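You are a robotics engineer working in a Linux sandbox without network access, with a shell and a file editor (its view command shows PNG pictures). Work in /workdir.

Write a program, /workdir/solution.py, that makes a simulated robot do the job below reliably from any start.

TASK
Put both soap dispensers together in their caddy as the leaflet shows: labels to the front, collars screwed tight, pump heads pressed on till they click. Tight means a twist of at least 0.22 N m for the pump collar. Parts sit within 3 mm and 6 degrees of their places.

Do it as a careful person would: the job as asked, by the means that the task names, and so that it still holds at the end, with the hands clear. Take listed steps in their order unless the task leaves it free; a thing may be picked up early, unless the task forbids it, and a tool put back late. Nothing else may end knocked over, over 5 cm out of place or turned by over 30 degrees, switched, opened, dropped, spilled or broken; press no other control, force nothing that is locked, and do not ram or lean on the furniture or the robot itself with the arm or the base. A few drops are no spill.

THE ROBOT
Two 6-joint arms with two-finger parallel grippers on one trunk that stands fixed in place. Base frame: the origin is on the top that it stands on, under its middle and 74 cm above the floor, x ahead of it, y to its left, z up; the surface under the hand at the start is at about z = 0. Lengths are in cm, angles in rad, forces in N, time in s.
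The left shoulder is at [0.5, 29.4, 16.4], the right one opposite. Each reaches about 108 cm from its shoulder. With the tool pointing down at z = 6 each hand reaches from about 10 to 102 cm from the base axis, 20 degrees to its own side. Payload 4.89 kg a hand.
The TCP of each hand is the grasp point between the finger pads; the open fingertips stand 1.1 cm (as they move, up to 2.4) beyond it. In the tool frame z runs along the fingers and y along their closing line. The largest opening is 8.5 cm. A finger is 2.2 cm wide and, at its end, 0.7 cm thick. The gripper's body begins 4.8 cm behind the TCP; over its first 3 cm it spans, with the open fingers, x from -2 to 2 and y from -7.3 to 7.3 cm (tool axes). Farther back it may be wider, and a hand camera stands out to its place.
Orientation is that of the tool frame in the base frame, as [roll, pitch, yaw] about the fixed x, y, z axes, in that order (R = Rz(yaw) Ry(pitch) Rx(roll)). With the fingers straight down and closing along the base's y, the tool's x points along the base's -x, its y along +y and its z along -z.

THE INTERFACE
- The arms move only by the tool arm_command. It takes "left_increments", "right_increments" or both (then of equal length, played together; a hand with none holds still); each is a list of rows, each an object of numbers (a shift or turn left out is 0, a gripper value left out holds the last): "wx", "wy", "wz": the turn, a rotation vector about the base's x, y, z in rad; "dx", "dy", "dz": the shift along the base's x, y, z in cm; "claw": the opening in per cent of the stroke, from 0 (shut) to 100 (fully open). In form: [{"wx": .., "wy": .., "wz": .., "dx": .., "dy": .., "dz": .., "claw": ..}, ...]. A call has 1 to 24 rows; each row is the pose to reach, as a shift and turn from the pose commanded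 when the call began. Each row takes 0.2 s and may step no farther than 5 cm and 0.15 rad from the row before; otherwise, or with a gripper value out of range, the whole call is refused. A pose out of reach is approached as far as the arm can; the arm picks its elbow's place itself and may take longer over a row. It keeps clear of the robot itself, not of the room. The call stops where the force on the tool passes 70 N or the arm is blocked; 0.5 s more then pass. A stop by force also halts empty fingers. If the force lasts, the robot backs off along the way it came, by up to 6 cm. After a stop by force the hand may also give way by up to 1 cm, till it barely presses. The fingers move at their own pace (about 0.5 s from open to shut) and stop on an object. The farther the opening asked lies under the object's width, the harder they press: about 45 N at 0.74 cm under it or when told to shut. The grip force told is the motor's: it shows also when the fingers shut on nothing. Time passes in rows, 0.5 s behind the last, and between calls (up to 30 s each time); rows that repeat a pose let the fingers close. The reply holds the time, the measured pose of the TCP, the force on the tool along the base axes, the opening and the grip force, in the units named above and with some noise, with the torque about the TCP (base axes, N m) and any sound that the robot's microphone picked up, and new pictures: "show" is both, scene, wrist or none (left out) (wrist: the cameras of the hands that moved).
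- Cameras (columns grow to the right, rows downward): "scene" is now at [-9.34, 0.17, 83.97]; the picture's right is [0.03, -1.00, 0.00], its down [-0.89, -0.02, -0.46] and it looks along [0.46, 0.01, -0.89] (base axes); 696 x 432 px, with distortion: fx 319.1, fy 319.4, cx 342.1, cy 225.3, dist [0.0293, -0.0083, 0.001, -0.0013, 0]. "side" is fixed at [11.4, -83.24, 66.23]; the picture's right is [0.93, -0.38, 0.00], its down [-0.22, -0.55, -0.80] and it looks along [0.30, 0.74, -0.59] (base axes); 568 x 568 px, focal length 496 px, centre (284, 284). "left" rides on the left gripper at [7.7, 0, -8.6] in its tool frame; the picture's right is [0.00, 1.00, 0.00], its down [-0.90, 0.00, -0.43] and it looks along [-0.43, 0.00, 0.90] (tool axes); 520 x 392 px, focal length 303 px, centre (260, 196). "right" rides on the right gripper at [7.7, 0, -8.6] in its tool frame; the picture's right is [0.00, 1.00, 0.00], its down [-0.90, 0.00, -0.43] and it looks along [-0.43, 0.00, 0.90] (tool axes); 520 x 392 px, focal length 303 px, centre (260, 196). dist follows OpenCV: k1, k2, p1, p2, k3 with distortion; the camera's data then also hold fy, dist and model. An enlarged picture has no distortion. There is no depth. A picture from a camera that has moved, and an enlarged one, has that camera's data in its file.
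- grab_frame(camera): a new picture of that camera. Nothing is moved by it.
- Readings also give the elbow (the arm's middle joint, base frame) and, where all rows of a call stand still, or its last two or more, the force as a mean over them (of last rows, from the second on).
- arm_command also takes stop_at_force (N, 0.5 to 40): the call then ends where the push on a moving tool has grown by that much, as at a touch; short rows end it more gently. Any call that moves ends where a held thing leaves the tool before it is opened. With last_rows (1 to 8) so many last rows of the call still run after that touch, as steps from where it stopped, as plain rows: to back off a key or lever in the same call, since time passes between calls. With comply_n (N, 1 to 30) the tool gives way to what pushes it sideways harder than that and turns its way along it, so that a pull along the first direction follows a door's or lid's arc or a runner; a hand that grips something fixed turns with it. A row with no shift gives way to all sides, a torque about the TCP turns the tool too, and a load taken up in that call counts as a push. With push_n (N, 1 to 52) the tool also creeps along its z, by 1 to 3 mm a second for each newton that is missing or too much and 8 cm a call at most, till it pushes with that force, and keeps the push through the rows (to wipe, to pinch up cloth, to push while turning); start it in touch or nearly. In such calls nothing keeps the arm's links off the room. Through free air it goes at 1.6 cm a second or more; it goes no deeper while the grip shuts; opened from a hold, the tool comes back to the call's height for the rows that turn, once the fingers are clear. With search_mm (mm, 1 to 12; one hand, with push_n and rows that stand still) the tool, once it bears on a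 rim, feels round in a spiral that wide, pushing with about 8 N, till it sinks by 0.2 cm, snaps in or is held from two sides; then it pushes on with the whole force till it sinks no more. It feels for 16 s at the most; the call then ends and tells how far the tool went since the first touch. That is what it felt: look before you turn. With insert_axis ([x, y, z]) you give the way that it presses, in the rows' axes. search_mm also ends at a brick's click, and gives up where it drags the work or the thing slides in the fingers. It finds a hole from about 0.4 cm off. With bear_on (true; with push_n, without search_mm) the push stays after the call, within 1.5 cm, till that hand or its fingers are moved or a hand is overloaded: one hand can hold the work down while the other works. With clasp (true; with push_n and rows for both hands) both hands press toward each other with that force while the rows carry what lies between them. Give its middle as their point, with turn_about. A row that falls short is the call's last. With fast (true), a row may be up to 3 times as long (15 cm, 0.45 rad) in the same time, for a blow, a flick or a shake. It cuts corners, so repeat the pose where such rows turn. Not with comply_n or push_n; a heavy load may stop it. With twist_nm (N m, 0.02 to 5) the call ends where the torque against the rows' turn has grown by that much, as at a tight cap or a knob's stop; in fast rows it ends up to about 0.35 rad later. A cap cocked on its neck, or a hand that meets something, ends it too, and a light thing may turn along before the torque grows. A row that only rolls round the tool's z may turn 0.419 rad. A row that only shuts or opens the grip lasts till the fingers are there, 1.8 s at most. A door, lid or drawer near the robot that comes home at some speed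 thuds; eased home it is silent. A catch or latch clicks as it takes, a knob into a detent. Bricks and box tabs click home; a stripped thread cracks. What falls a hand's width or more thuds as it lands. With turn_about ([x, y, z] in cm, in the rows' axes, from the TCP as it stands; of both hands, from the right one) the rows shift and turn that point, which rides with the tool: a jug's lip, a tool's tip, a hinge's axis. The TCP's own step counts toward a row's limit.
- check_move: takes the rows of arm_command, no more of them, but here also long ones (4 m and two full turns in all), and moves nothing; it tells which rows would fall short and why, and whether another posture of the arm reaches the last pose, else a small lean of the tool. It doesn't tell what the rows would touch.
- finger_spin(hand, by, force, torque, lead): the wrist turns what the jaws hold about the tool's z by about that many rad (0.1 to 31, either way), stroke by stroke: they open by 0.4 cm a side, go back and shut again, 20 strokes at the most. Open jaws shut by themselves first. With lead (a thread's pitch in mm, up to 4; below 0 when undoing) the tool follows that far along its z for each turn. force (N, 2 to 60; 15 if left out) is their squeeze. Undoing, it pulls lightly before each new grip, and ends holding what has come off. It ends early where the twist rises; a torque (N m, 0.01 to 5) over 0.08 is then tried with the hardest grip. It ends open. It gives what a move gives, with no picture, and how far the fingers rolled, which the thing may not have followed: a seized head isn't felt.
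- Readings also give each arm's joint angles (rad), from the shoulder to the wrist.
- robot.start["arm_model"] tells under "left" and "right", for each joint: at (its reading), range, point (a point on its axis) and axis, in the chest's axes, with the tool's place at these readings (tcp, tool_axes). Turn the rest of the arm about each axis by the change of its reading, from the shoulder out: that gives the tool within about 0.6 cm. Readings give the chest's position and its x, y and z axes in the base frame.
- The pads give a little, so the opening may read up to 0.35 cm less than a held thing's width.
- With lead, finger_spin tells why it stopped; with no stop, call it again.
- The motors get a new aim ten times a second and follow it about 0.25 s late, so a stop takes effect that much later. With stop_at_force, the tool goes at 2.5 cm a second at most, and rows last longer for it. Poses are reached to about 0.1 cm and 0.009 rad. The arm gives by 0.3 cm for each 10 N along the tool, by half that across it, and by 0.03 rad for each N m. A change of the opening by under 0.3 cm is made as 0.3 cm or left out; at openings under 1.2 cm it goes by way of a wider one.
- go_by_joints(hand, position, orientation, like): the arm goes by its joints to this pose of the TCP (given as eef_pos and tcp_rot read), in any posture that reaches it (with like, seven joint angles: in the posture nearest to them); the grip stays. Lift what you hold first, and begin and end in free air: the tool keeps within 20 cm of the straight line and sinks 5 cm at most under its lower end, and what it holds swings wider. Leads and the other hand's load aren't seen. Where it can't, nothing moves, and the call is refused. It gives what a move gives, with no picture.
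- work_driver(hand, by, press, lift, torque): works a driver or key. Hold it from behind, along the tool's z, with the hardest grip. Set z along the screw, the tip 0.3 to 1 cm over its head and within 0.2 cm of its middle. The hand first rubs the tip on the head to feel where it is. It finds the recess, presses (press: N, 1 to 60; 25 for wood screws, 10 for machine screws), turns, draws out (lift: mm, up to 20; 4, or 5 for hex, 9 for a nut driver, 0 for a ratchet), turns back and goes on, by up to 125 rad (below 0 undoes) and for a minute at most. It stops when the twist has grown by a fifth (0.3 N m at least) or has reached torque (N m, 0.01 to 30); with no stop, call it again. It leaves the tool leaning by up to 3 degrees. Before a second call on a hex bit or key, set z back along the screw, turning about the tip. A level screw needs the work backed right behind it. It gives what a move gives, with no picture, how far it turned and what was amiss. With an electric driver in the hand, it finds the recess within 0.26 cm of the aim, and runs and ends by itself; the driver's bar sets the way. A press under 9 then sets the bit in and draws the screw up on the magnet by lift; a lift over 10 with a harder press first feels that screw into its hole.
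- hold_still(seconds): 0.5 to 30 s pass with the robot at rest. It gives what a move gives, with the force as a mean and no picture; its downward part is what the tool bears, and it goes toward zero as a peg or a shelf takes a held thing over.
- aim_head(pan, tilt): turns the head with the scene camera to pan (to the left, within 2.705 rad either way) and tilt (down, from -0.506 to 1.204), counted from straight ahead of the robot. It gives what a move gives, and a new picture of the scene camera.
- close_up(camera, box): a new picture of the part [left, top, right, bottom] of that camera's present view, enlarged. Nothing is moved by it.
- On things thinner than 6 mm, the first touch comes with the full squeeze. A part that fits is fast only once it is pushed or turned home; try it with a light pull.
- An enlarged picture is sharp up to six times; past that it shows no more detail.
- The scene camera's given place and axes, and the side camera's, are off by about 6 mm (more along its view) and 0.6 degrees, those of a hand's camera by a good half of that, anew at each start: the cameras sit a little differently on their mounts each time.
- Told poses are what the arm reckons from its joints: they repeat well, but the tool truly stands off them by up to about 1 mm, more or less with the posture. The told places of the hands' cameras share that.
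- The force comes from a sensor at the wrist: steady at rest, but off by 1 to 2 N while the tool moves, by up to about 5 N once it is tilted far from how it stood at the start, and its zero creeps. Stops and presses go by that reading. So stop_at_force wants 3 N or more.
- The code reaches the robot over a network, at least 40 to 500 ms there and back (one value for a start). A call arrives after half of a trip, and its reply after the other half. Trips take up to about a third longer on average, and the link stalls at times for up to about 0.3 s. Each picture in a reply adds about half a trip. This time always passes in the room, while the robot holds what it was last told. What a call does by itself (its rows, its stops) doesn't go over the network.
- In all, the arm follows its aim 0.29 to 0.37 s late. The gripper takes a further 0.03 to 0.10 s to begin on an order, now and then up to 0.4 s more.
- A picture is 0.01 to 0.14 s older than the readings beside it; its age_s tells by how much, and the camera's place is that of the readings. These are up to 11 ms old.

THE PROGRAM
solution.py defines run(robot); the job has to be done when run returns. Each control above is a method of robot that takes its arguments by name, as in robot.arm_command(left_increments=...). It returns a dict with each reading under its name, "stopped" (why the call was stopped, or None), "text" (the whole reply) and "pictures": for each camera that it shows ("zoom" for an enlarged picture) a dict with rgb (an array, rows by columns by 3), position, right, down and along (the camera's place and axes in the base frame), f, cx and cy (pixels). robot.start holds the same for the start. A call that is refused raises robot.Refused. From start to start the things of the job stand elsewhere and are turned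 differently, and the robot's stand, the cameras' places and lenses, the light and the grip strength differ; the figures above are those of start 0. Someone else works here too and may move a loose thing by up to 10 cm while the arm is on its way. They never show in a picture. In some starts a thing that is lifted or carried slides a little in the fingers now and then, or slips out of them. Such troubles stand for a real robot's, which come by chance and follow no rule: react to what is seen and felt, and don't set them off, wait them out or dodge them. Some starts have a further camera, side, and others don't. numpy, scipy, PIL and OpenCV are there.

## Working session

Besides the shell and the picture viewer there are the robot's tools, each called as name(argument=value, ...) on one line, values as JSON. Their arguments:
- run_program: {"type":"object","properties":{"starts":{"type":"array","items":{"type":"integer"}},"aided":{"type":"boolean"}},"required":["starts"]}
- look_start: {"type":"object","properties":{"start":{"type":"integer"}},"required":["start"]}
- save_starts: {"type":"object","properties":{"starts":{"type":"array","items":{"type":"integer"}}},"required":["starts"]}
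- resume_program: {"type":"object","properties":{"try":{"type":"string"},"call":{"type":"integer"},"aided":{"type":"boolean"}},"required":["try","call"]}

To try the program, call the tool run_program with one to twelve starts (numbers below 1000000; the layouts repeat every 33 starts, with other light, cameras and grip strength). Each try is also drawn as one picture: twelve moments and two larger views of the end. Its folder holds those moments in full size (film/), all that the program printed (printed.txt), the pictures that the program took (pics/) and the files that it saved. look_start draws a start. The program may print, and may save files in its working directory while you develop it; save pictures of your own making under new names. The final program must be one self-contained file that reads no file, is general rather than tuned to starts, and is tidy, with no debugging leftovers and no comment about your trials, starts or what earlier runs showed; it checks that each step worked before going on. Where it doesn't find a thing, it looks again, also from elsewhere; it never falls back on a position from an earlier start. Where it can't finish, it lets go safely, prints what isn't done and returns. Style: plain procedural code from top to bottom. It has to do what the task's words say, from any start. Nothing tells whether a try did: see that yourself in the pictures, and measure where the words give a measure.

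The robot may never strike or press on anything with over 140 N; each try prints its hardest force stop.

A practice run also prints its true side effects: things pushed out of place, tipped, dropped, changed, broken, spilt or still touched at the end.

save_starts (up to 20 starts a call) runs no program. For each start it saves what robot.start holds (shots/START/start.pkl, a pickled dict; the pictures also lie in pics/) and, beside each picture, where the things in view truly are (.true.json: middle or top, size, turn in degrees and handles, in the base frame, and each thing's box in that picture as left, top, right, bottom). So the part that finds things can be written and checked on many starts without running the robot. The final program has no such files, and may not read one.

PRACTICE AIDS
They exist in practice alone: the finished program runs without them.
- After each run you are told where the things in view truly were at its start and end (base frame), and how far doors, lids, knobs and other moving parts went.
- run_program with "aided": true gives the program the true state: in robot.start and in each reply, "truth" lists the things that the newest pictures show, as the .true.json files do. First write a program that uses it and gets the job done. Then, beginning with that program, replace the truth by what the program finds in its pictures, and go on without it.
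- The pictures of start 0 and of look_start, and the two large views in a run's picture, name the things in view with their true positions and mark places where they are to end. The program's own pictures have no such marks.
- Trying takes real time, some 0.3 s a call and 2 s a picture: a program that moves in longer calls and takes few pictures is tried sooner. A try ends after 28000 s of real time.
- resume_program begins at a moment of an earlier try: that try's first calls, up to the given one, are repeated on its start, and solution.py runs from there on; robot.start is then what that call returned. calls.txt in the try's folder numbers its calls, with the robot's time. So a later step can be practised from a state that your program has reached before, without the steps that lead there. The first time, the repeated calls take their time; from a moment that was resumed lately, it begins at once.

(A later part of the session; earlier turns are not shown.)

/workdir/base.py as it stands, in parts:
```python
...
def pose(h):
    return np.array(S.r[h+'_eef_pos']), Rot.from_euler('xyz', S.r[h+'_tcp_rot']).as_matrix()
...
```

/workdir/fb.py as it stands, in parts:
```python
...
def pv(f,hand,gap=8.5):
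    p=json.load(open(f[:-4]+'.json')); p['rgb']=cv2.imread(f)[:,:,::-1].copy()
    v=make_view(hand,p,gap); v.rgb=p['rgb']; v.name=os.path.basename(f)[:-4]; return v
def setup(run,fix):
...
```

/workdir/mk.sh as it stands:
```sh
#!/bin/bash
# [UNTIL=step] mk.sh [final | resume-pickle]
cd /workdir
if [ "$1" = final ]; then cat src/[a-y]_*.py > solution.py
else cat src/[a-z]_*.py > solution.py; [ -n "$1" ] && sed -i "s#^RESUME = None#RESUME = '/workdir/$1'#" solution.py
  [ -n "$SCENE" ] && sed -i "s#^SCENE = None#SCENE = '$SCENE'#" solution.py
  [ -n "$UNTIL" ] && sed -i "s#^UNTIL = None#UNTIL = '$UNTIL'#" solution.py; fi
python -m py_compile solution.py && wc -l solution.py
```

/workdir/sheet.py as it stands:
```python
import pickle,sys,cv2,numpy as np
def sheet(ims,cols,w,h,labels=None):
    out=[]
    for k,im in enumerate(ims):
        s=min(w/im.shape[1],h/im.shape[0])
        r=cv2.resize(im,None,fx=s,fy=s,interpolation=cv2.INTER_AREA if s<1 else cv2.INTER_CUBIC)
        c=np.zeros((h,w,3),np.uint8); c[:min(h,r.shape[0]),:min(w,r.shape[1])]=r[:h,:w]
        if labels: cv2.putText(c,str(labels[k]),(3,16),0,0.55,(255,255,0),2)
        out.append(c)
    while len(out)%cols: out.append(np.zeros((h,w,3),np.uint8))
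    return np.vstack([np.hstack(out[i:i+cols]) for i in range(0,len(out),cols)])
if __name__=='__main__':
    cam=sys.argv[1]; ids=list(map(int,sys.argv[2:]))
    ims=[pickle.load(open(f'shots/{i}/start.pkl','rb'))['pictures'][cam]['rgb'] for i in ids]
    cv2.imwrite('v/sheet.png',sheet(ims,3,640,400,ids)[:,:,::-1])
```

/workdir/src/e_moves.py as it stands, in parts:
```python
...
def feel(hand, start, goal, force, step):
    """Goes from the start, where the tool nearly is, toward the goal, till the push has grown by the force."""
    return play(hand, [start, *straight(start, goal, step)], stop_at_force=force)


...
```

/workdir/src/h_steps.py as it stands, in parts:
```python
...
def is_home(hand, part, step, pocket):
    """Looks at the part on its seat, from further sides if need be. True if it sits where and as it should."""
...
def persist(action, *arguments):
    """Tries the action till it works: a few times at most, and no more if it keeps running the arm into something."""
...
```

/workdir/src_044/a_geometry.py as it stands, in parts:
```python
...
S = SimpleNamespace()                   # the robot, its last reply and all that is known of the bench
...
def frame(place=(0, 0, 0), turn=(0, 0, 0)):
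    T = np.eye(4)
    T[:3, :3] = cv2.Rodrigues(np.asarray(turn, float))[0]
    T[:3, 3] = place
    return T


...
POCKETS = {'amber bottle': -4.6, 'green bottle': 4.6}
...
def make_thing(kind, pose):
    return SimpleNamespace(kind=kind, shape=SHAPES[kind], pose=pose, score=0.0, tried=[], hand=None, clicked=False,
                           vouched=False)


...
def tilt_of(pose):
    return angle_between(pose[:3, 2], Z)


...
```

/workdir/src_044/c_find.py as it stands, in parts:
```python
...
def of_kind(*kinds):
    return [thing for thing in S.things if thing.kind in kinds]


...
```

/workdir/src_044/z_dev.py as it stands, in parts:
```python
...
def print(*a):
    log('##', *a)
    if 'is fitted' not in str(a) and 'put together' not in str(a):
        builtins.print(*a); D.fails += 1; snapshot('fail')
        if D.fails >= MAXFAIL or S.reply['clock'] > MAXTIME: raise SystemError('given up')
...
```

```bash
cd /workdir && cat runs/044_start579/printed.txt | head -40; sed -n 328,362p runs/044_start579/calls.txt; cat dev.py | head -60
```

```text
168 s: the bottle is fitted (amber bottle)
232 s: the bottle is fitted (green bottle)
236 s: the seal is not where it was seen
358 s: the seal is fitted (amber bottle)
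436 s: the seal is fitted (green bottle)
486 s: the insert is fitted (amber bottle)
532 s: the insert is fitted (green bottle)
713 s: the collar does not sit as it should
757 s: the insert no longer shows on its seat
768 s: the left arm was held up on its way
773 s: the left arm was held up on its way
778 s: the left arm was held up on its way
782 s: the left arm was held up on its way
787 s: the left arm was held up on its way
792 s: the left arm was held up on its way
796 s: the left arm was held up on its way
805 s: the left arm was held up on its way
810 s: the left arm was held up on its way
814 s: the left arm was held up on its way
819 s: the left arm was held up on its way
824 s: the left arm was held up on its way
829 s: the left arm was held up on its way
834 s: the left arm was held up on its way
Not done: insert (amber bottle), collar (amber bottle), collar (green bottle), sleeve (amber bottle), sleeve (green bottle), head (amber bottle), head (green bottle)
328 569.7 s close_up
329 570.3 s close_up
330 572.0 s arm_command
331 573.1 s arm_command
332 578.0 s arm_command
333 582.1 s arm_command
334 647.8 s finger_spin
335 649.2 s arm_command
336 650.9 s arm_command
337 652.9 s arm_command
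338 657.9 s arm_command
339 694.0 s finger_spin
340 695.5 s arm_command
341 697.2 s arm_command
342 699.2 s arm_command
343 701.1 s arm_command
344 702.4 s arm_command
345 704.0 s arm_command
346 704.2 s close_up
347 704.9 s check_move
348 709.0 s arm_command
349 709.3 s close_up
350 710.1 s check_move
351 713.2 s arm_command
352 713.5 s close_up
353 714.4 s check_move
354 716.2 s arm_command
355 716.6 s check_move
356 718.4 s arm_command
357 718.6 s close_up
358 719.3 s check_move
359 723.0 s arm_command
360 723.3 s close_up
361 724.3 s check_move
362 728.0 s arm_command
import glob,pickle,time,sys,os
for _f in sorted(glob.glob('/workdir/src/[a-y]_*.py')): exec(compile(open(_f).read(),_f,'exec'))
from sheet import sheet
np.set_printoptions(precision=3,suppress=True,linewidth=200)
M0=frame((7.7,0,-8.6),(0,-0.4446,0))@turned(Z,90)
def reset():
    S.mount={h:M0 for h in HANDS}; S.correction={h:np.eye(4) for h in HANDS}; S.things=[]; S.outdated=False
def load(d,pat):
    out=[]
    for f in sorted(glob.glob(f'{d}/{pat}.pkl')):
        p=pickle.load(open(f,'rb')); v=make_view(p['hand'],p,p['gap']); v.rgb=p['rgb']; v.name=os.path.basename(f)[:-4]; v.truth=p.get('truth'); out.append(v)
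    return out
NAMES={'soap caddy':'caddy','hand soap bottle':'amber bottle','dish soap bottle':'green bottle','neck seal':'seal','pump insert':'insert','pump collar':'collar','stem sleeve':'sleeve','pump head':'head','linen basket':'basket','leaflet':'leaflet','bottle board':'bottle board','pump board':'pump board'}
def from_truth(t):
    k=NAMES.get(t['name'])
    if k is None: return None
    T=turned(Z,t['yaw']-90); T[:3,3]=t['centre']-T[:3,:3]@SHAPES[k].middle
    if k in('caddy','leaflet','basket','bottle board','pump board'): T[2,3]=0
    elif not t['tilt']: T[2,3]=t['foot_top_z'][0]
    th=make_thing(k,T); th.tilt=t['tilt']; th.centre=np.array(t['centre']); return th
def truth(d): return [from_truth(t) for t in pickle.load(open(d+'/truth.p','rb')).values()]
def draw(view,things,k=1,gamma=0.7,crop=None,others=()):
    im=cv2.resize((255*(view.rgb/255.)**gamma).astype('u1'),None,fx=k,fy=k,interpolation=cv2.INTER_CUBIC)
    for t in things:
        if t is None: continue
        e=outline(t.shape,t.pose,eye_pose(view)[:3,3],planes_in([view.fingers,*others]),200); P=apply(t.pose,e.point); O=getattr(e,'outward',P)
        for (u,v),o in zip((project(view,P)+.5)*k-.5,O):
            if 0<=u<im.shape[1]-1 and 0<=v<im.shape[0]-1: im[int(round(v)),int(round(u))]=(0,255,0) if o.any() else (255,0,255); im[int(round(v)),int(round(u))+1 if u<im.shape[1]-2 else 0]=im[int(round(v)),int(round(u))]
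    if crop is not None:
        c=(project(view,crop[0])+.5)*k; r=int(crop[1]*pixels_per_cm(view,crop[0])*k/2); im=cv2.getRectSubPix(im,(2*r,2*r),(float(round(c[0]))-.5,float(round(c[1]))-.5))
    return im[::-1,::-1].copy()
def show(ims,cols,w,h,labels=None,name='a'): cv2.imwrite(f'/workdir/v/{name}.png',sheet(ims,cols,w,h,labels)[:,:,::-1])
DIRS=sorted(glob.glob('/workdir/runs/013_start*'))
def calib(d):
    reset(); f=d+'/corr.p'
    if os.path.exists(f): S.correction=pickle.load(open(f,'rb'))

def fixtures(d):
    S.things=[make_thing(k,T) for k,T in pickle.load(open(d+'/fix.p','rb'))]+[make_thing('arm base',frame((6,y,0))) for y in (42,-42)]+[make_thing('mast',np.eye(4))]
def err(t,T):
    g=min((x for x in T if x and (x.kind==t.kind or 1)),key=lambda x:np.linalg.norm(x.centre-middle_of(t))); return g,middle_of(t)-g.centre

def kload(f):
    """Restores the state saved with a picture of a dev run."""
    p=pickle.load(open(f,'rb')); p['rgb']=cv2.imdecode(p['jpg'],-1); S.mount,S.correction=p['mount'],p['correction']; S.things=[]; S.held=None; S.stacks={k:{} for k in POCKETS}; S.outdated=False; S.failed_surveys=0
    for k,P,sc,fitted,held in p['things']:
        if k not in SHAPES: continue
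        t=make_thing(k,P); t.score=sc; S.things.append(t)
        if held: S.held=t
    v=make_view(p['hand'],p,p['gap']); v.rgb=p['rgb']; v.truth=p['truth']; v.why=p['why']; v.name=os.path.basename(f)[:-4]
    return v
def terr(t,v):
    c=[x for x in v.truth if NAMES.get(x['name'])==t.kind]
    if not c: return ''
    g=min(c,key=lambda x:np.linalg.norm(middle_of(t)-x['centre'])); return f"err{(middle_of(t)-g['centre']).round(2)} tt{g['tilt']}"

def stload(f):
    saved=pickle.load(open(f,'rb')); start=saved.pop('start'); last=saved.pop('last',None); vars(S).update(saved); S.robot=SimpleNamespace(start=start); S.reply=last; S.views=[]
    for t in S.things+S.spares: t.shape=SHAPES[t.kind]
    S.arms={h:make_arm(h) for h in HANDS}
```

```bash
cd /workdir && cat > t_579b.py <<'EOF'
from fb import *
P=setup('044_start579',[('caddy',(33.7,-0.4),-74),('pump board',(36,-25),-90),('leaflet',(58.9,-0.4),-87),('bottle board',(35,24),-90),('basket',(37,-55.5),-90)])
caddy=of_kind('caddy')[0]; base=list(S.things)
seat=caddy.pose@frame((0,POCKETS['amber bottle'],10.8)); print('seat',seat[:3,3],POCKETS)
V=[pv(P[c],'left',4.7) for c in (346,349,352)]
dev.reach_one=lambda *a,**k:None
S.busy='left'
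for off in ((0,0,0),(.4,0,0),(-.4,.3,0),(0,-.6,0),(.6,.6,0),(-2.6,0,0)):
    it=iter(V); n=[0]
    def lk(*a): n[0]+=1; return next(it)
    dev.look=lk
    ins=make_thing('insert',frame(off)@seat@frame(-8.5*Z)); col=make_thing('collar',frame(off)@seat)
    S.things=base+[ins,col]; S.stacks['amber bottle']={'insert':ins}
    t=time.time(); ok=is_home('left',col,'collar','amber bottle')
    print(off,ok,'views',n[0],round(col.score,2),col.pose[:3,3],round(tilt_of(col.pose),1),round(time.time()-t,1))
# the way out: lowering in place
class Robot:
    Refused=KeyError
    def __init__(s): s.p=np.array([40.,10,40]); s.gap=3.4; s.calls=0
    def reply(s,stopped=None): return dict(clock=1.,text='',stopped=stopped,left_eef_pos=s.p.tolist(),left_tcp_rot=[np.pi,0,np.pi],left_finger_gap=s.gap,left_grip_force=40 if s.gap<3.5 else 0)
    def arm_command(s,left_increments,**k):
        s.calls+=1; assert 1<=len(left_increments)<=24; p0=s.p.copy()
        for r in left_increments:
            s.p=p0+[r['dx'],r['dy'],r['dz']]
            if 'claw' in r: s.gap=r['claw']*.085
            if s.p[2]<12 and k.get('stop_at_force'): return s.reply('force')
        return s.reply()
S.robot=Robot(); S.reply=S.robot.reply(); col.hand,col.gap,col.grip='left',3.4,np.eye(4); S.held=col
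print(persist(lower_here),S.held,S.robot.p,S.robot.gap,S.robot.calls, persist(set_down), persist(lower_here))
EOF
OPENBLAS_NUM_THREADS=1 python t_579b.py
```

```text
[0.56 0.56 0.55 0.55 0.5 ]
[0.57 0.55 0.57 0.6  0.59]
seat [32.407  3.981 10.798] {'amber bottle': -4.6, 'green bottle': 4.6}
(0, 0, 0) True views 1 0.53 [32.869  3.958 10.796] 1.2 0.1
(0.4, 0, 0) True views 1 0.54 [32.854  3.922 10.791] 0.0 0.1
(-0.4, 0.3, 0) True views 1 0.49 [32.869  3.949 10.795] 1.0 0.1
(0, -0.6, 0) True views 1 0.49 [32.88   3.938 10.797] 0.2 0.1
(0.6, 0.6, 0) True views 1 0.49 [32.874  3.946 10.797] 0.9 0.1
(-2.6, 0, 0) False views 3 0.08 [29.81   3.98  10.798] 0.0 0.4
True None [40.    10.    17.865] 4.6000000000000005 5 True True
```

```bash
cd /workdir && ./mk.sh final && cp solution.py final_045.py && grep -n "truth\|open(\|pickle" solution.py
```

```text
1921 solution.py
```

run_program(starts=[579,583,584,585,586,587,588,589,590,591,592,593])

```text
start 579: the program ran to its end; ended at 857 s after 404 calls; force stops 0; side effects: none; picture: runs/045_start579/film.png
truly, at the start (base frame, cm): soap caddy middle [33.7, -0.4, 1.8], turned -74.0 degrees; hand soap bottle middle [37.2, 16.1, 6.7], turned -163.0 degrees; neck seal middle [19.1, 14.1, 0.4], turned 163.0 degrees; pump insert middle [43.5, -20.5, 8.1], turned -90.0 degrees; stem sleeve middle [35.0, -35.0, 1.6], turned -154.0 degrees; dish soap bottle middle [25.9, 20.2, 6.7], turned -23.0 degrees; neck seal middle [60.3, 26.1, 0.4], turned 98.0 degrees; pump insert middle [43.5, -29.5, 8.1], turned -90.0 degrees; stem sleeve middle [21.4, 6.9, 0.6], turned 100.0 degrees; pump collar middle [28.0, -17.0, 2.0], turned -90.0 degrees; pump head middle [34.7, -20.5, 2.1], turned -90.0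 degrees; pump collar middle [28.0, -33.0, 2.0], turned -90.0 degrees; pump head middle [34.7, -29.5, 2.1], turned -90.0 degrees; leaflet middle [58.9, -0.4, 13.3], turned -87.0 degrees; pump board middle [36.0, -25.0, 5.7], turned -90.0 degrees; bottle board middle [35.0, 24.0, 0.7], turned -90.0 degrees
truly, at the end (base frame, cm): soap caddy middle [33.6, -0.4, 1.8], turned -75.0 degrees; hand soap bottle middle [32.4, 4.0, 6.5], turned -77.0 degrees; neck seal middle [32.4, 3.9, 11.9], turned 164.0 degrees; pump insert middle [34.8, -4.9, 9.0], turned -69.0 degrees; stem sleeve middle [34.8, -4.9, 13.4], turned -105.0 degrees; dish soap bottle middle [34.8, -4.9, 6.5], turned -76.0 degrees; neck seal middle [34.8, -4.9, 11.9], turned 44.0 degrees; pump insert middle [32.4, 3.9, 9.0], turned -33.0 degrees; stem sleeve middle [32.3, 3.9, 13.4], turned 88.0 degrees; pump collar middle [34.8, -4.9, 11.8], turned -101.0 degrees; pump head middle [33.5, -5.2, 15.7], turned -76.0 degrees; pump collar middle [32.4, 4.0, 11.8], turned -75.0 degrees; pump head middle [31.1, 3.6, 15.6], turned -76.0 degrees; napkin middle [37.3, -53.3, 2.7], its own corners [[41.1, -53.1, 0.6], [45.0, -59.4, 2.5], [28.7, -66.2, 0.7], [29.4, -41.4, 4.4]], 36% lying open; linen basket middle [37.0, -55.5, 3.3], turned -90.0 degrees
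167 s: the bottle is fitted (amber bottle)
238 s: the bottle is fitted (green bottle)
267 s: the seal is fitted (amber bottle)
310 s: the seal is fitted (green bottle)
360 s: the insert is fitted (amber bottle)
407 s: the insert is fitted (green bottle)
567 s: the collar is fitted (amber bottle)
714 s: the collar is fitted (green bottle)
747 s: the sleeve is fitted (amber bottle)
782 s: the sleeve is fitted (green bottle)
817 s: the head is fitted (amber bottle)
852 s: the head is fitted (green bottle)
Both dispensers are put together.

start 583: the program ran to its end; ended at 751 s after 391 calls; force stops 0; side effects: none; picture: runs/045_start583/film.png
truly, at the start (base frame, cm): soap caddy middle [33.1, 9.0, 1.8], turned -85.0 degrees; hand soap bottle middle [20.9, 24.8, 5.7], turned 97.0 degrees; neck seal middle [28.0, 43.0, 1.4], turned -136.0 degrees; pump insert middle [43.5, -10.5, 8.1], turned -90.0 degrees; stem sleeve middle [22.9, -1.1, 0.6], turned 31.0 degrees; neck seal middle [44.3, 16.8, 0.4], turned 143.0 degrees; pump insert middle [43.5, -19.5, 8.1], turned -90.0 degrees; stem sleeve middle [32.2, -29.3, 0.6], turned -39.0 degrees; pump collar middle [28.0, -7.0, 2.0], turned -90.0 degrees; pump head middle [36.8, -9.4, 2.1], turned -37.0 degrees; pump collar middle [28.0, -23.0, 2.0], turned -90.0 degrees; pump head middle [34.6, -19.5, 2.1], turned -90.0 degrees; leaflet middle [60.2, 9.6, 13.3], turned -89.0 degrees; pump board middle [36.0, -15.0, 5.7], turned -90.0 degrees; napkin middle [37.2, -43.3, 2.7], its own corners [[41.1, -43.1, 0.6], [45.0, -49.4, 2.5], [28.7, -56.2, 0.7], [29.4, -31.4, 4.4]], 36% lying open; bottle board middle [35.0, 34.0, 0.7], turned -90.0 degrees
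truly, at the end (base frame, cm): soap caddy middle [33.1, 9.0, 1.8], turned -85.0 degrees; hand soap bottle middle [32.7, 13.6, 6.5], turned -87.0 degrees; neck seal middle [33.6, 4.5, 11.9], turned -171.0 degrees; pump insert middle [32.7, 13.6, 9.0], turned -69.0 degrees; stem sleeve middle [33.5, 4.5, 13.4], turned 25.0 degrees; dish soap bottle middle [33.5, 4.5, 6.5], turned -86.0 degrees; neck seal middle [32.7, 13.6, 11.9], turned 124.0 degrees; pump insert middle [33.6, 4.5, 9.0], turned -55.0 degrees; stem sleeve middle [32.7, 13.6, 13.4], turned 20.0 degrees; pump collar middle [32.7, 13.6, 11.8], turned -91.0 degrees; pump head middle [32.2, 4.4, 15.6], turned -86.0 degrees; pump collar middle [33.5, 4.5, 11.8], turned 147.0 degrees; pump head middle [31.3, 13.5, 15.6], turned -85.0 degrees; napkin middle [37.2, -43.3, 2.7], its own corners [[41.1, -43.1, 0.6], [45.0, -49.4, 2.5], [28.7, -56.2, 0.7], [29.4, -31.4, 4.4]], 36% lying open; linen basket middle [37.0, -45.5, 3.3], turned -90.0 degrees
161 s: the bottle is fitted (amber bottle)
218 s: the bottle is fitted (green bottle)
241 s: the seal is fitted (amber bottle)
278 s: the seal is fitted (green bottle)
318 s: the insert is fitted (amber bottle)
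359 s: the insert is fitted (green bottle)
485 s: the collar is fitted (amber bottle)
621 s: the collar is fitted (green bottle)
650 s: the sleeve is fitted (amber bottle)
678 s: the sleeve is fitted (green bottle)
709 s: the head is fitted (amber bottle)
747 s: the head is fitted (green bottle)
Both dispensers are put together.

start 584: the program ran to its end; ended at 849 s after 395 calls; force stops 0; side effects: none; picture: runs/045_start584/film.png
truly, at the start (base frame, cm): soap caddy middle [34.5, 10.0, 1.8], turned -89.0 degrees; hand soap bottle middle [21.3, 42.1, 5.7], turned -3.0 degrees; neck seal middle [47.1, 40.2, 0.4], turned 140.0 degrees; pump insert middle [43.2, -9.9, 8.1], turned -92.0 degrees; stem sleeve middle [12.9, -0.8, 0.6], turned 178.0 degrees; dish soap bottle middle [38.8, 26.5, 6.7], turned 38.0 degrees; neck seal middle [43.6, 13.4, 0.4], turned -150.0 degrees; pump insert middle [42.8, -18.9, 8.1], turned -92.0 degrees; stem sleeve middle [25.8, 18.5, 0.6], turned -27.0 degrees; pump collar middle [27.8, -5.8, 2.0], turned -92.0 degrees; pump head middle [36.4, -10.1, 2.1], turned 125.0 degrees; pump collar middle [27.2, -21.8, 2.0], turned -92.0 degrees; pump head middle [34.0, -18.6, 2.1], turned -92.0 degrees; leaflet middle [58.7, 8.3, 13.3], turned -89.0 degrees; napkin middle [37.3, -43.3, 2.7], its own corners [[41.1, -43.1, 0.6], [45.0, -49.4, 2.5], [28.7, -56.2, 0.7], [29.4, -31.4, 4.4]], 36% lying open; linen basket middle [37.0, -45.5, 3.3], turned -90.0 degrees
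truly, at the end (base frame, cm): soap caddy middle [34.6, 10.0, 1.8], turned -91.0 degrees; hand soap bottle middle [34.8, 14.6, 6.5], turned -93.0 degrees; neck seal middle [34.5, 5.4, 11.9], turned 88.0 degrees; pump insert middle [34.8, 14.6, 9.0], turned -72.0 degrees; stem sleeve middle [34.8, 14.7, 13.4], turned -134.0 degrees; dish soap bottle middle [34.5, 5.4, 6.5], turned -93.0 degrees; neck seal middle [34.8, 14.6, 11.9], turned -154.0 degrees; pump insert middle [34.5, 5.4, 9.0], turned -71.0 degrees; stem sleeve middle [34.5, 5.4, 13.4], turned -40.0 degrees; pump collar middle [34.5, 5.4, 11.8], turned -115.0 degrees; pump head middle [33.1, 5.5, 15.7], turned -93.0 degrees; pump collar middle [34.8, 14.6, 11.8], turned -81.0 degrees; pump head middle [33.4, 14.8, 15.7], turned -95.0 degrees; napkin middle [37.3, -43.3, 2.7], its own corners [[41.1, -43.1, 0.6], [45.0, -49.4, 2.5], [28.7, -56.2, 0.7], [29.4, -31.4, 4.4]], 36% lying open; linen basket middle [37.0, -45.5, 3.3], turned -90.0 degrees; bottle board middle [34.1, 33.8, 0.7], turned -91.0 degrees
167 s: the bottle is fitted (green bottle)
238 s: the bottle is fitted (amber bottle)
274 s: the seal is fitted (green bottle)
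299 s: the seal is fitted (amber bottle)
346 s: the insert is fitted (green bottle)
390 s: the insert is fitted (amber bottle)
544 s: the collar is fitted (green bottle)
702 s: the collar is fitted (amber bottle)
738 s: the sleeve is fitted (green bottle)
774 s: the sleeve is fitted (amber bottle)
811 s: the head is fitted (green bottle)
845 s: the head is fitted (amber bottle)
Both dispensers are put together.

start 585: the program ran to its end; ended at 928 s after 443 calls; force stops 0; side effects: none; picture: runs/045_start585/film.png
truly, at the start (base frame, cm): soap caddy middle [34.0, -1.7, 1.8], turned -91.0 degrees; hand soap bottle middle [21.0, 16.0, 5.7], turned 2.0 degrees; neck seal middle [30.6, 31.1, 1.4], turned -84.0 degrees; pump insert middle [41.0, -19.1, 8.1], turned -86.0 degrees; stem sleeve middle [41.6, -6.3, 0.6], turned -66.0 degrees; dish soap bottle middle [21.7, 40.8, 2.7], turned 15.0 degrees; neck seal middle [41.0, 23.4, 1.4], turned 55.0 degrees; pump insert middle [41.6, -28.1, 8.1], turned -86.0 degrees; stem sleeve middle [48.3, -28.2, 0.6], turned -43.0 degrees; pump collar middle [25.3, -16.6, 2.0], turned -86.0 degrees; pump head middle [32.2, -19.7, 2.1], turned -86.0 degrees; pump collar middle [26.3, -32.6, 2.0], turned -86.0 degrees; pump head middle [32.7, -28.7, 2.1], turned -86.0 degrees; leaflet middle [60.8, 0.2, 13.3], turned -88.0 degrees; pump board middle [33.8, -24.1, 5.7], turned -86.0 degrees; napkin middle [37.2, -53.3, 2.7], its own corners [[41.1, -53.1, 0.6], [45.0, -59.4, 2.5], [28.7, -66.2, 0.7], [29.4, -41.4, 4.4]], 36% lying open
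truly, at the end (base frame, cm): soap caddy middle [34.0, -1.7, 1.8], turned -91.0 degrees; hand soap bottle middle [34.1, 2.9, 6.5], turned -93.0 degrees; neck seal middle [34.1, 2.9, 11.9], turned -128.0 degrees; pump insert middle [33.9, -6.3, 9.0], turned -69.0 degrees; stem sleeve middle [34.1, 2.9, 13.4], turned -60.0 degrees; dish soap bottle middle [33.9, -6.3, 6.5], turned -93.0 degrees; neck seal middle [34.0, -6.3, 11.9], turned 6.0 degrees; pump insert middle [34.1, 2.9, 9.0], turned -38.0 degrees; stem sleeve middle [33.9, -6.2, 13.4], turned -33.0 degrees; pump collar middle [33.9, -6.3, 11.8], turned -101.0 degrees; pump head middle [32.8, 2.9, 15.7], turned -92.0 degrees; pump collar middle [34.1, 2.9, 11.8], turned 168.0 degrees; pump head middle [32.6, -6.2, 15.7], turned -91.0 degrees; napkin middle [37.2, -53.3, 2.7], its own corners [[41.1, -53.1, 0.6], [45.0, -59.4, 2.5], [28.7, -66.2, 0.7], [29.4, -41.4, 4.4]], 36% lying open; linen basket middle [37.0, -55.5, 3.3], turned -90.0 degrees
166 s: the bottle is fitted (amber bottle)
343 s: the bottle is fitted (green bottle)
372 s: the seal is fitted (amber bottle)
401 s: the seal is fitted (green bottle)
448 s: the insert is fitted (amber bottle)
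490 s: the insert is fitted (green bottle)
643 s: the collar is fitted (amber bottle)
787 s: the collar is fitted (green bottle)
819 s: the sleeve is fitted (amber bottle)
852 s: the sleeve is fitted (green bottle)
887 s: the head is fitted (amber bottle)
923 s: the head is fitted (green bottle)
Both dispensers are put together.

start 586: the program ran to its end; ended at 758 s after 398 calls; force stops 0; side effects: none; picture: runs/045_start586/film.png
truly, at the start (base frame, cm): soap caddy middle [36.6, 2.0, 1.8], turned -93.0 degrees; hand soap bottle middle [36.3, 36.4, 6.7], turned 123.0 degrees; neck seal middle [31.4, 20.8, 1.4], turned -83.0 degrees; pump insert middle [43.5, -15.5, 8.1], turned -90.0 degrees; stem sleeve middle [39.0, -30.6, 1.6], turned 15.0 degrees; dish soap bottle middle [18.8, 28.6, 5.7], turned 92.0 degrees; neck seal middle [27.0, 12.0, 0.4], turned -148.0 degrees; pump insert middle [43.5, -24.5, 8.1], turned -90.0 degrees; stem sleeve middle [53.1, -25.3, 0.6], turned 10.0 degrees; pump collar middle [26.2, -12.2, 2.0], turned -67.0 degrees; pump head middle [34.6, -15.5, 2.1], turned -90.0 degrees; pump collar middle [28.0, -28.0, 2.0], turned -90.0 degrees; pump head middle [34.6, -24.5, 2.1], turned -90.0 degrees; leaflet middle [57.0, 5.0, 13.3], turned -90.0 degrees; pump board middle [36.0, -20.0, 5.7], turned -90.0 degrees; napkin middle [37.2, -48.3, 2.7], its own corners [[41.1, -48.1, 0.6], [45.0, -54.4, 2.5], [28.7, -61.2, 0.7], [29.4, -36.4, 4.4]], 36% lying open
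truly, at the end (base frame, cm): soap caddy middle [36.7, 2.0, 1.8], turned -93.0 degrees; hand soap bottle middle [37.0, 6.6, 6.5], turned -96.0 degrees; neck seal middle [36.4, -2.6, 11.9], turned -100.0 degrees; stem sleeve middle [37.0, 6.6, 13.4], turned 57.0 degrees; dish soap bottle middle [36.4, -2.6, 6.5], turned -96.0 degrees; neck seal middle [37.0, 6.6, 11.9], turned -155.0 degrees; pump insert middle [36.3, -2.6, 9.0], turned -51.0 degrees; stem sleeve middle [36.3, -2.7, 13.4], turned 27.0 degrees; pump collar middle [37.0, 6.6, 11.8], turned -79.0 degrees; pump head middle [35.0, -2.5, 15.7], turned -95.0 degrees; pump collar middle [36.4, -2.6, 11.8], turned -71.0 degrees; pump head middle [35.7, 6.7, 15.6], turned -95.0 degrees; napkin middle [37.2, -48.3, 2.7], its own corners [[41.1, -48.1, 0.6], [45.0, -54.4, 2.5], [28.7, -61.2, 0.7], [29.4, -36.4, 4.4]], 36% lying open; linen basket middle [37.0, -50.5, 3.3], turned -90.0 degrees
163 s: the bottle is fitted (green bottle)
228 s: the bottle is fitted (amber bottle)
250 s: the seal is fitted (green bottle)
272 s: the seal is fitted (amber bottle)
311 s: the insert is fitted (green bottle)
349 s: the insert is fitted (amber bottle)
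496 s: the collar is fitted (green bottle)
642 s: the collar is fitted (amber bottle)
669 s: the sleeve is fitted (green bottle)
697 s: the sleeve is fitted (amber bottle)
725 s: the head is fitted (green bottle)
754 s: the head is fitted (amber bottle)
Both dispensers are put together.

start 587: the program ran to its end; ended at 863 s after 402 calls; force stops 0; side effects: none; picture: runs/045_start587/film.png
truly, at the start (base frame, cm): soap caddy middle [31.8, 9.2, 1.8], turned -79.0 degrees; hand soap bottle middle [22.0, 28.4, 6.2], turned -25.0 degrees; neck seal middle [36.3, 56.0, 0.4], turned 81.0 degrees; pump insert middle [43.5, -10.5, 8.1], turned -90.0 degrees; stem sleeve middle [19.8, 3.5, 0.6], turned -172.0 degrees; dish soap bottle middle [45.2, 52.3, 2.7], turned 169.0 degrees; neck seal middle [15.9, 14.3, 0.4], turned 118.0 degrees; pump insert middle [43.5, -19.5, 8.1], turned -90.0 degrees; stem sleeve middle [43.8, -1.1, 0.6], turned 102.0 degrees; pump collar middle [28.0, -7.0, 2.0], turned -90.0 degrees; pump head middle [34.2, -10.1, 2.1], turned -18.0 degrees; pump collar middle [28.0, -23.0, 2.0], turned -90.0 degrees; pump head middle [34.7, -19.5, 2.1], turned -90.0 degrees; leaflet middle [57.0, 10.0, 13.3], turned -90.0 degrees; napkin middle [37.3, -43.3, 2.7], its own corners [[41.1, -43.1, 0.6], [45.0, -49.4, 2.5], [28.7, -56.2, 0.7], [29.4, -31.4, 4.4]], 36% lying open; bottle board middle [35.1, 32.7, 0.7], turned -89.0 degrees
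truly, at the end (base frame, cm): soap caddy middle [31.8, 9.2, 1.8], turned -79.0 degrees; hand soap bottle middle [30.9, 13.8, 6.5], turned -81.0 degrees; neck seal middle [30.9, 13.8, 11.9], turned 2.0 degrees; pump insert middle [30.9, 13.8, 9.0], turned -83.0 degrees; stem sleeve middle [32.7, 4.7, 13.4], turned 178.0 degrees; dish soap bottle middle [32.7, 4.7, 6.5], turned -80.0 degrees; neck seal middle [32.8, 4.7, 11.9], turned 129.0 degrees; pump insert middle [32.8, 4.7, 9.0], turned -75.0 degrees; stem sleeve middle [30.9, 13.8, 13.4], turned 126.0 degrees; pump collar middle [30.9, 13.8, 11.8], turned -74.0 degrees; pump head middle [31.4, 4.5, 15.6], turned -80.0 degrees; pump collar middle [32.7, 4.7, 11.8], turned 103.0 degrees; pump head middle [29.6, 13.5, 15.7], turned -80.0 degrees; napkin middle [37.3, -43.3, 2.7], its own corners [[41.1, -43.1, 0.6], [45.0, -49.4, 2.5], [28.7, -56.2, 0.7], [29.4, -31.4, 4.4]], 36% lying open; linen basket middle [37.0, -45.5, 3.3], turned -90.0 degrees; bottle board middle [35.1, 32.7, 0.7], turned -89.0 degrees
186 s: the bottle is fitted (amber bottle)
312 s: the bottle is fitted (green bottle)
342 s: the seal is fitted (amber bottle)
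371 s: the seal is fitted (green bottle)
415 s: the insert is fitted (amber bottle)
461 s: the insert is fitted (green bottle)
568 s: the collar is fitted (amber bottle)
719 s: the collar is fitted (green bottle)
752 s: the sleeve is fitted (amber bottle)
785 s: the sleeve is fitted (green bottle)
821 s: the head is fitted (amber bottle)
858 s: the head is fitted (green bottle)
Both dispensers are put together.

start 588: the program ran to its end; ended at 992 s after 498 calls; force stops 0; side effects: none; picture: runs/045_start588/film.png
truly, at the start (base frame, cm): soap caddy middle [31.8, 17.6, 1.8], turned -99.0 degrees; hand soap bottle middle [29.8, 34.4, 6.7], turned 28.0 degrees; neck seal middle [26.5, 46.9, 1.4], turned -162.0 degrees; pump insert middle [43.5, -0.5, 8.1], turned -90.0 degrees; stem sleeve middle [51.1, -6.9, 0.6], turned -73.0 degrees; dish soap bottle middle [18.7, 31.2, 5.7], turned -129.0 degrees; neck seal middle [21.6, 16.6, 0.4], turned -146.0 degrees; pump insert middle [43.5, -9.5, 8.1], turned -90.0 degrees; stem sleeve middle [41.0, 5.1, 1.6], turned -64.0 degrees; pump collar middle [28.0, 3.0, 2.0], turned -90.0 degrees; pump head middle [37.4, -1.1, 2.1], turned 162.0 degrees; pump collar middle [28.0, -13.0, 2.0], turned -90.0 degrees; pump head middle [34.6, -9.5, 2.1], turned -90.0 degrees; leaflet middle [58.7, 19.3, 13.3], turned -86.0 degrees; bottle board middle [35.0, 44.0, 0.7], turned -90.0 degrees; pump board middle [36.0, -5.0, 5.7], turned -90.0 degrees
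truly, at the end (base frame, cm): soap caddy middle [31.8, 17.6, 1.8], turned -99.0 degrees; hand soap bottle middle [32.6, 22.2, 6.5], turned -99.0 degrees; neck seal middle [32.6, 22.2, 11.9], turned 139.0 degrees; pump insert middle [32.6, 22.2, 9.0], turned -70.0 degrees; stem sleeve middle [32.7, 22.1, 13.4], turned -41.0 degrees; dish soap bottle middle [31.1, 13.1, 6.5], turned -101.0 degrees; neck seal middle [31.1, 13.0, 11.9], turned -146.0 degrees; pump insert middle [31.1, 13.0, 9.0], turned -82.0 degrees; stem sleeve middle [31.1, 13.0, 13.4], turned -71.0 degrees; pump collar middle [31.1, 13.1, 11.8], turned -99.0 degrees; pump head middle [29.8, 13.3, 15.7], turned -100.0 degrees; pump collar middle [32.6, 22.2, 11.8], turned -87.0 degrees; pump head middle [31.3, 22.4, 15.7], turned -100.0 degrees; napkin middle [37.2, -33.3, 2.7], its own corners [[41.1, -33.1, 0.6], [45.0, -39.4, 2.5], [28.7, -46.2, 0.7], [29.4, -21.4, 4.4]], 36% lying open; linen basket middle [37.0, -35.5, 3.3], turned -90.0 degrees; bottle board middle [35.0, 44.0, 0.7], turned -90.0 degrees
188 s: the bottle is fitted (amber bottle)
261 s: the bottle is fitted (green bottle)
320 s: the seal is fitted (amber bottle)
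357 s: the seal is fitted (green bottle)
401 s: the insert is fitted (amber bottle)
442 s: the insert is fitted (green bottle)
585 s: the collar is fitted (amber bottle)
596 s: the fingers missed the collar
606 s: the collar is not where it was seen
824 s: the collar is fitted (green bottle)
876 s: the sleeve is fitted (amber bottle)
908 s: the sleeve is fitted (green bottle)
942 s: the head is fitted (amber bottle)
988 s: the head is fitted (green bottle)
Both dispensers are put together.

start 589: the program ran to its end; ended at 1025 s after 521 calls; force stops 0; side effects: none; picture: runs/045_start589/film.png
truly, at the start (base frame, cm): soap caddy middle [28.3, -4.4, 1.8], turned -107.0 degrees; hand soap bottle middle [15.3, 1.2, 5.7], turned -160.0 degrees; neck seal middle [13.2, 8.3, 0.4], turned 162.0 degrees; pump insert middle [37.3, -25.3, 8.1], turned -94.0 degrees; stem sleeve middle [39.6, -14.3, 0.6], turned -103.0 degrees; dish soap bottle middle [49.9, 25.5, 2.7], turned -101.0 degrees; neck seal middle [23.2, 29.5, 1.0], turned -180.0 degrees; pump insert middle [36.8, -34.2, 8.1], turned -94.0 degrees; stem sleeve middle [11.1, -16.7, 0.6], turned 154.0 degrees; pump collar middle [22.1, -20.8, 2.0], turned -94.0 degrees; pump head middle [28.5, -24.7, 2.1], turned -94.0 degrees; pump collar middle [19.0, -37.5, 2.0], turned 16.0 degrees; pump head middle [27.9, -33.7, 2.1], turned -94.0 degrees; leaflet middle [52.0, -5.0, 13.3], turned -90.0 degrees; napkin middle [32.3, -58.3, 2.7], its own corners [[36.1, -58.1, 0.6], [40.0, -64.4, 2.5], [23.7, -71.2, 0.7], [24.4, -46.4, 4.4]], 36% lying open; linen basket middle [32.0, -60.5, 3.3], turned -90.0 degrees
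truly, at the end (base frame, cm): soap caddy middle [28.3, -4.4, 1.8], turned -107.0 degrees; hand soap bottle middle [29.7, 0.0, 6.5], turned -110.0 degrees; neck seal middle [29.7, 0.0, 11.9], turned 146.0 degrees; pump insert middle [26.9, -8.8, 9.0], turned -65.0 degrees; stem sleeve middle [29.7, 0.0, 13.4], turned -101.0 degrees; dish soap bottle middle [26.9, -8.7, 6.5], turned -110.0 degrees; neck seal middle [26.9, -8.8, 11.9], turned -71.0 degrees; pump insert middle [29.7, 0.0, 9.0], turned -43.0 degrees; stem sleeve middle [26.9, -8.8, 13.4], turned 175.0 degrees; pump collar middle [29.7, 0.0, 11.8], turned -88.0 degrees; pump head middle [25.6, -8.4, 15.6], turned -109.0 degrees; pump collar middle [26.9, -8.7, 11.8], turned 13.0 degrees; pump head middle [28.4, 0.4, 15.7], turned -108.0 degrees; napkin middle [32.3, -58.3, 2.7], its own corners [[36.1, -58.1, 0.6], [40.0, -64.4, 2.5], [23.7, -71.2, 0.7], [24.4, -46.4, 4.4]], 36% lying open; linen basket middle [32.0, -60.5, 3.3], turned -90.0 degrees; pump board middle [29.6, -29.3, 5.7], turned -94.0 degrees
152 s: the bottle is fitted (amber bottle)
309 s: the bottle is fitted (green bottle)
333 s: the seal is fitted (amber bottle)
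510 s: the seal is fitted (green bottle)
552 s: the insert is fitted (amber bottle)
593 s: the insert is fitted (green bottle)
724 s: the collar is fitted (amber bottle)
893 s: the collar is fitted (green bottle)
922 s: the sleeve is fitted (amber bottle)
950 s: the sleeve is fitted (green bottle)
983 s: the head is fitted (amber bottle)
1021 s: the head is fitted (green bottle)
Both dispensers are put together.

start 590: the program ran to its end; ended at 887 s after 466 calls; force stops 0; side effects: none; picture: runs/045_start590/film.png
truly, at the start (base frame, cm): soap caddy middle [36.2, -2.1, 1.8], turned -78.0 degrees; hand soap bottle middle [40.6, 30.9, 6.7], turned -93.0 degrees; neck seal middle [33.9, 41.3, 0.4], turned 38.0 degrees; pump insert middle [43.5, -20.5, 8.1], turned -90.0 degrees; stem sleeve middle [15.4, -3.1, 0.6], turned -60.0 degrees; dish soap bottle middle [19.5, 11.9, 5.7], turned -56.0 degrees; neck seal middle [18.4, 22.6, 0.4], turned -46.0 degrees; pump insert middle [43.5, -29.5, 8.1], turned -90.0 degrees; stem sleeve middle [46.5, -40.4, 0.6], turned 3.0 degrees; pump collar middle [28.0, -17.0, 2.0], turned -90.0 degrees; pump head middle [34.6, -20.5, 2.1], turned -90.0 degrees; pump collar middle [28.0, -33.0, 2.0], turned -90.0 degrees; pump head middle [34.6, -29.5, 2.1], turned -90.0 degrees; leaflet middle [59.0, -2.4, 13.3], turned -90.0 degrees; napkin middle [37.2, -53.3, 2.7], its own corners [[41.1, -53.1, 0.6], [45.0, -59.4, 2.5], [28.7, -66.2, 0.7], [29.4, -41.4, 4.4]], 36% lying open; linen basket middle [37.0, -55.5, 3.3], turned -90.0 degrees
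truly, at the end (base frame, cm): soap caddy middle [36.2, -2.1, 1.8], turned -78.0 degrees; hand soap bottle middle [35.2, 2.4, 6.5], turned -80.0 degrees; pump insert middle [37.1, -6.5, 9.0], turned -73.0 degrees; stem sleeve middle [35.2, 2.4, 13.4], turned -76.0 degrees; dish soap bottle middle [37.1, -6.5, 6.5], turned -79.0 degrees; neck seal middle [37.1, -6.5, 11.9], turned -81.0 degrees; pump insert middle [35.2, 2.4, 9.0], turned -50.0 degrees; stem sleeve middle [37.2, -6.5, 13.4], turned 58.0 degrees; pump collar middle [35.2, 2.4, 11.8], turned 121.0 degrees; pump head middle [35.8, -6.8, 15.7], turned -80.0 degrees; pump collar middle [37.1, -6.5, 11.8], turned -78.0 degrees; pump head middle [33.9, 2.1, 15.7], turned -78.0 degrees; napkin middle [37.2, -53.3, 2.7], its own corners [[41.1, -53.1, 0.6], [45.0, -59.4, 2.5], [28.7, -66.2, 0.7], [29.4, -41.4, 4.4]], 36% lying open; linen basket middle [37.0, -55.5, 3.3], turned -90.0 degrees
160 s: the bottle is fitted (green bottle)
200 s: the bottle is fitted (amber bottle)
212 s: the fingers missed the seal
250 s: the seal is fitted (green bottle)
267 s: the seal is not where it was seen
369 s: the seal is fitted (amber bottle)
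411 s: the insert is fitted (green bottle)
451 s: the insert is fitted (amber bottle)
607 s: the collar is fitted (green bottle)
754 s: the collar is fitted (amber bottle)
787 s: the sleeve is fitted (green bottle)
816 s: the sleeve is fitted (amber bottle)
850 s: the head is fitted (green bottle)
882 s: the head is fitted (amber bottle)
Both dispensers are put together.

start 591: the program ran to its end; ended at 843 s after 457 calls; force stops 0; side effects: none; picture: runs/045_start591/film.png
truly, at the start (base frame, cm): soap caddy middle [36.0, 5.3, 1.8], turned -65.0 degrees; hand soap bottle middle [19.2, 29.1, 5.7], turned 1.0 degrees; neck seal middle [22.9, 11.9, 0.4], turned 150.0 degrees; pump insert middle [43.5, -15.5, 8.1], turned -90.0 degrees; stem sleeve middle [39.7, -28.7, 1.6], turned 56.0 degrees; dish soap bottle middle [44.6, 40.7, 6.3], turned 136.0 degrees; neck seal middle [40.8, 23.1, 1.4], turned 88.0 degrees; pump insert middle [43.5, -24.5, 8.1], turned -90.0 degrees; stem sleeve middle [37.5, -7.8, 0.6], turned 35.0 degrees; pump collar middle [28.0, -12.0, 2.0], turned -90.0 degrees; pump head middle [34.7, -15.5, 2.1], turned -90.0 degrees; pump collar middle [26.9, -29.6, 2.0], turned -64.0 degrees; pump head middle [34.7, -24.5, 2.1], turned -90.0 degrees; leaflet middle [58.7, 5.1, 13.3], turned -88.0 degrees; pump board middle [36.0, -20.0, 5.7], turned -90.0 degrees; napkin middle [37.3, -48.3, 2.7], its own corners [[41.1, -48.1, 0.6], [45.0, -54.4, 2.5], [28.7, -61.2, 0.7], [29.4, -36.4, 4.4]], 36% lying open
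truly, at the end (base frame, cm): soap caddy middle [36.0, 5.3, 1.8], turned -66.0 degrees; hand soap bottle middle [34.1, 9.5, 6.5], turned -68.0 degrees; neck seal middle [34.0, 9.5, 11.9], turned 159.0 degrees; pump insert middle [37.9, 1.1, 9.0], turned -73.0 degrees; stem sleeve middle [37.9, 1.0, 13.4], turned 39.0 degrees; dish soap bottle middle [37.9, 1.1, 6.5], turned -68.0 degrees; neck seal middle [37.8, 1.1, 11.9], turned 51.0 degrees; pump insert middle [34.0, 9.5, 9.0], turned -65.0 degrees; stem sleeve middle [34.0, 9.5, 13.4], turned 54.0 degrees; pump collar middle [34.1, 9.5, 11.8], turned -84.0 degrees; pump head middle [36.6, 0.6, 15.7], turned -68.0 degrees; pump collar middle [37.9, 1.1, 11.8], turned -43.0 degrees; pump head middle [32.8, 9.0, 15.7], turned -67.0 degrees; napkin middle [37.3, -48.3, 2.7], its own corners [[41.1, -48.1, 0.6], [45.0, -54.4, 2.5], [28.7, -61.2, 0.7], [29.4, -36.4, 4.4]], 36% lying open; linen basket middle [37.0, -50.5, 3.3], turned -90.0 degrees
165 s: the bottle is fitted (amber bottle)
233 s: the bottle is fitted (green bottle)
243 s: the fingers missed the seal
268 s: the seal is fitted (amber bottle)
276 s: the seal is not where it was seen
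366 s: the seal is fitted (green bottle)
408 s: the insert is fitted (amber bottle)
447 s: the insert is fitted (green bottle)
582 s: the collar is fitted (amber bottle)
720 s: the collar is fitted (green bottle)
749 s: the sleeve is fitted (amber bottle)
779 s: the sleeve is fitted (green bottle)
809 s: the head is fitted (amber bottle)
839 s: the head is fitted (green bottle)
Both dispensers are put together.

start 592: the program ran to its end; ended at 836 s after 378 calls; force stops 0; side effects: none; picture: runs/045_start592/film.png
truly, at the start (base frame, cm): soap caddy middle [33.4, 5.6, 1.8], turned -92.0 degrees; hand soap bottle middle [41.2, 35.5, 6.7], turned -74.0 degrees; neck seal middle [42.6, 12.1, 0.4], turned -40.0 degrees; pump insert middle [42.6, -16.3, 8.1], turned -97.0 degrees; stem sleeve middle [45.8, -1.1, 0.6], turned 96.0 degrees; dish soap bottle middle [20.5, 22.9, 5.7], turned -163.0 degrees; neck seal middle [40.4, 20.3, 1.4], turned 22.0 degrees; pump insert middle [41.6, -25.3, 8.1], turned -97.0 degrees; stem sleeve middle [24.7, -3.2, 0.6], turned 46.0 degrees; pump collar middle [27.6, -11.1, 2.0], turned -97.0 degrees; pump head middle [33.8, -15.3, 2.1], turned -97.0 degrees; pump collar middle [25.8, -27.0, 2.0], turned -97.0 degrees; pump head middle [32.8, -24.2, 2.1], turned -97.0 degrees; leaflet middle [58.4, 5.1, 13.3], turned -89.0 degrees; napkin middle [37.2, -48.3, 2.7], its own corners [[41.1, -48.1, 0.6], [45.0, -54.4, 2.5], [28.7, -61.2, 0.7], [29.4, -36.4, 4.4]], 36% lying open; linen basket middle [37.0, -50.5, 3.3], turned -90.0 degrees
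truly, at the end (base frame, cm): soap caddy middle [33.4, 5.6, 1.8], turned -92.0 degrees; hand soap bottle middle [33.5, 10.2, 6.5], turned -94.0 degrees; neck seal middle [33.5, 10.2, 11.9], turned -42.0 degrees; pump insert middle [33.6, 10.2, 9.0], turned -65.0 degrees; stem sleeve middle [33.6, 10.1, 13.4], turned 111.0 degrees; dish soap bottle middle [33.2, 1.0, 6.5], turned -94.0 degrees; neck seal middle [33.2, 0.9, 11.9], turned -11.0 degrees; pump insert middle [33.2, 0.9, 9.0], turned -67.0 degrees; stem sleeve middle [33.2, 0.9, 13.4], turned 47.0 degrees; pump collar middle [33.5, 10.2, 11.8], turned 137.0 degrees; pump head middle [32.2, 10.2, 15.7], turned -93.0 degrees; pump collar middle [33.2, 1.0, 11.8], turned -76.0 degrees; pump head middle [31.9, 1.0, 15.7], turned -93.0 degrees; napkin middle [37.2, -48.3, 2.7], its own corners [[41.1, -48.1, 0.6], [45.0, -54.4, 2.5], [28.7, -61.2, 0.7], [29.4, -36.4, 4.4]], 36% lying open; linen basket middle [37.0, -50.5, 3.3], turned -90.0 degrees
185 s: the bottle is fitted (green bottle)
231 s: the bottle is fitted (amber bottle)
261 s: the seal is fitted (green bottle)
290 s: the seal is fitted (amber bottle)
341 s: the insert is fitted (green bottle)
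389 s: the insert is fitted (amber bottle)
534 s: the collar is fitted (green bottle)
683 s: the collar is fitted (amber bottle)
718 s: the sleeve is fitted (green bottle)
752 s: the sleeve is fitted (amber bottle)
791 s: the head is fitted (green bottle)
830 s: the head is fitted (amber bottle)
Both dispensers are put together.

start 593: the program ran to its end; ended at 873 s after 409 calls; force stops 0; side effects: none; picture: runs/045_start593/film.png
truly, at the start (base frame, cm): soap caddy middle [34.4, 15.8, 1.8], turned -90.0 degrees; hand soap bottle middle [23.1, 25.1, 5.7], turned 81.0 degrees; neck seal middle [31.8, 45.5, 1.4], turned 8.0 degrees; pump insert middle [43.5, -5.5, 8.1], turned -90.0 degrees; stem sleeve middle [32.2, -0.6, 1.6], turned 133.0 degrees; dish soap bottle middle [19.1, 57.1, 2.7], turned -65.0 degrees; neck seal middle [43.1, 51.3, 1.0], turned 100.0 degrees; pump insert middle [43.5, -14.5, 8.1], turned -90.0 degrees; stem sleeve middle [25.4, 13.6, 0.6], turned -139.0 degrees; pump collar middle [28.0, -2.0, 2.0], turned -90.0 degrees; pump head middle [34.6, -5.5, 2.1], turned -90.0 degrees; pump collar middle [26.5, -19.7, 2.0], turned 1.0 degrees; pump head middle [34.6, -14.5, 2.1], turned -90.0 degrees; pump board middle [36.0, -10.0, 5.7], turned -90.0 degrees; leaflet middle [60.8, 14.0, 13.3], turned -101.0 degrees; bottle board middle [33.9, 41.1, 0.7], turned -82.0 degrees
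truly, at the end (base frame, cm): soap caddy middle [34.5, 15.7, 1.8], turned -93.0 degrees; hand soap bottle middle [34.8, 20.3, 6.5], turned -95.0 degrees; neck seal middle [34.8, 20.3, 11.9], turned -50.0 degrees; pump insert middle [34.3, 11.1, 9.0], turned -77.0 degrees; stem sleeve middle [34.3, 11.1, 13.4], turned 144.0 degrees; dish soap bottle middle [34.3, 11.1, 6.5], turned -95.0 degrees; neck seal middle [34.3, 11.1, 11.9], turned 56.0 degrees; pump insert middle [34.8, 20.3, 9.0], turned -56.0 degrees; stem sleeve middle [34.8, 20.3, 13.4], turned -138.0 degrees; pump collar middle [34.8, 20.3, 11.8], turned -102.0 degrees; pump head middle [32.9, 11.2, 15.7], turned -95.0 degrees; pump collar middle [34.3, 11.1, 11.8], turned 9.0 degrees; pump head middle [33.5, 20.4, 15.7], turned -95.0 degrees; napkin middle [37.2, -38.3, 2.7], its own corners [[41.1, -38.1, 0.6], [45.0, -44.4, 2.5], [28.7, -51.2, 0.7], [29.4, -26.4, 4.4]], 36% lying open; linen basket middle [37.0, -40.5, 3.3], turned -90.0 degrees; bottle board middle [33.9, 41.1, 0.7], turned -82.0 degrees
176 s: the bottle is fitted (amber bottle)
273 s: the bottle is fitted (green bottle)
301 s: the seal is fitted (amber bottle)
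343 s: the seal is fitted (green bottle)
389 s: the insert is fitted (amber bottle)
434 s: the insert is fitted (green bottle)
576 s: the collar is fitted (amber bottle)
732 s: the collar is fitted (green bottle)
765 s: the sleeve is fitted (amber bottle)
798 s: the sleeve is fitted (green bottle)
833 s: the head is fitted (amber bottle)
867 s: the head is fitted (green bottle)
Both dispensers are put together.
```

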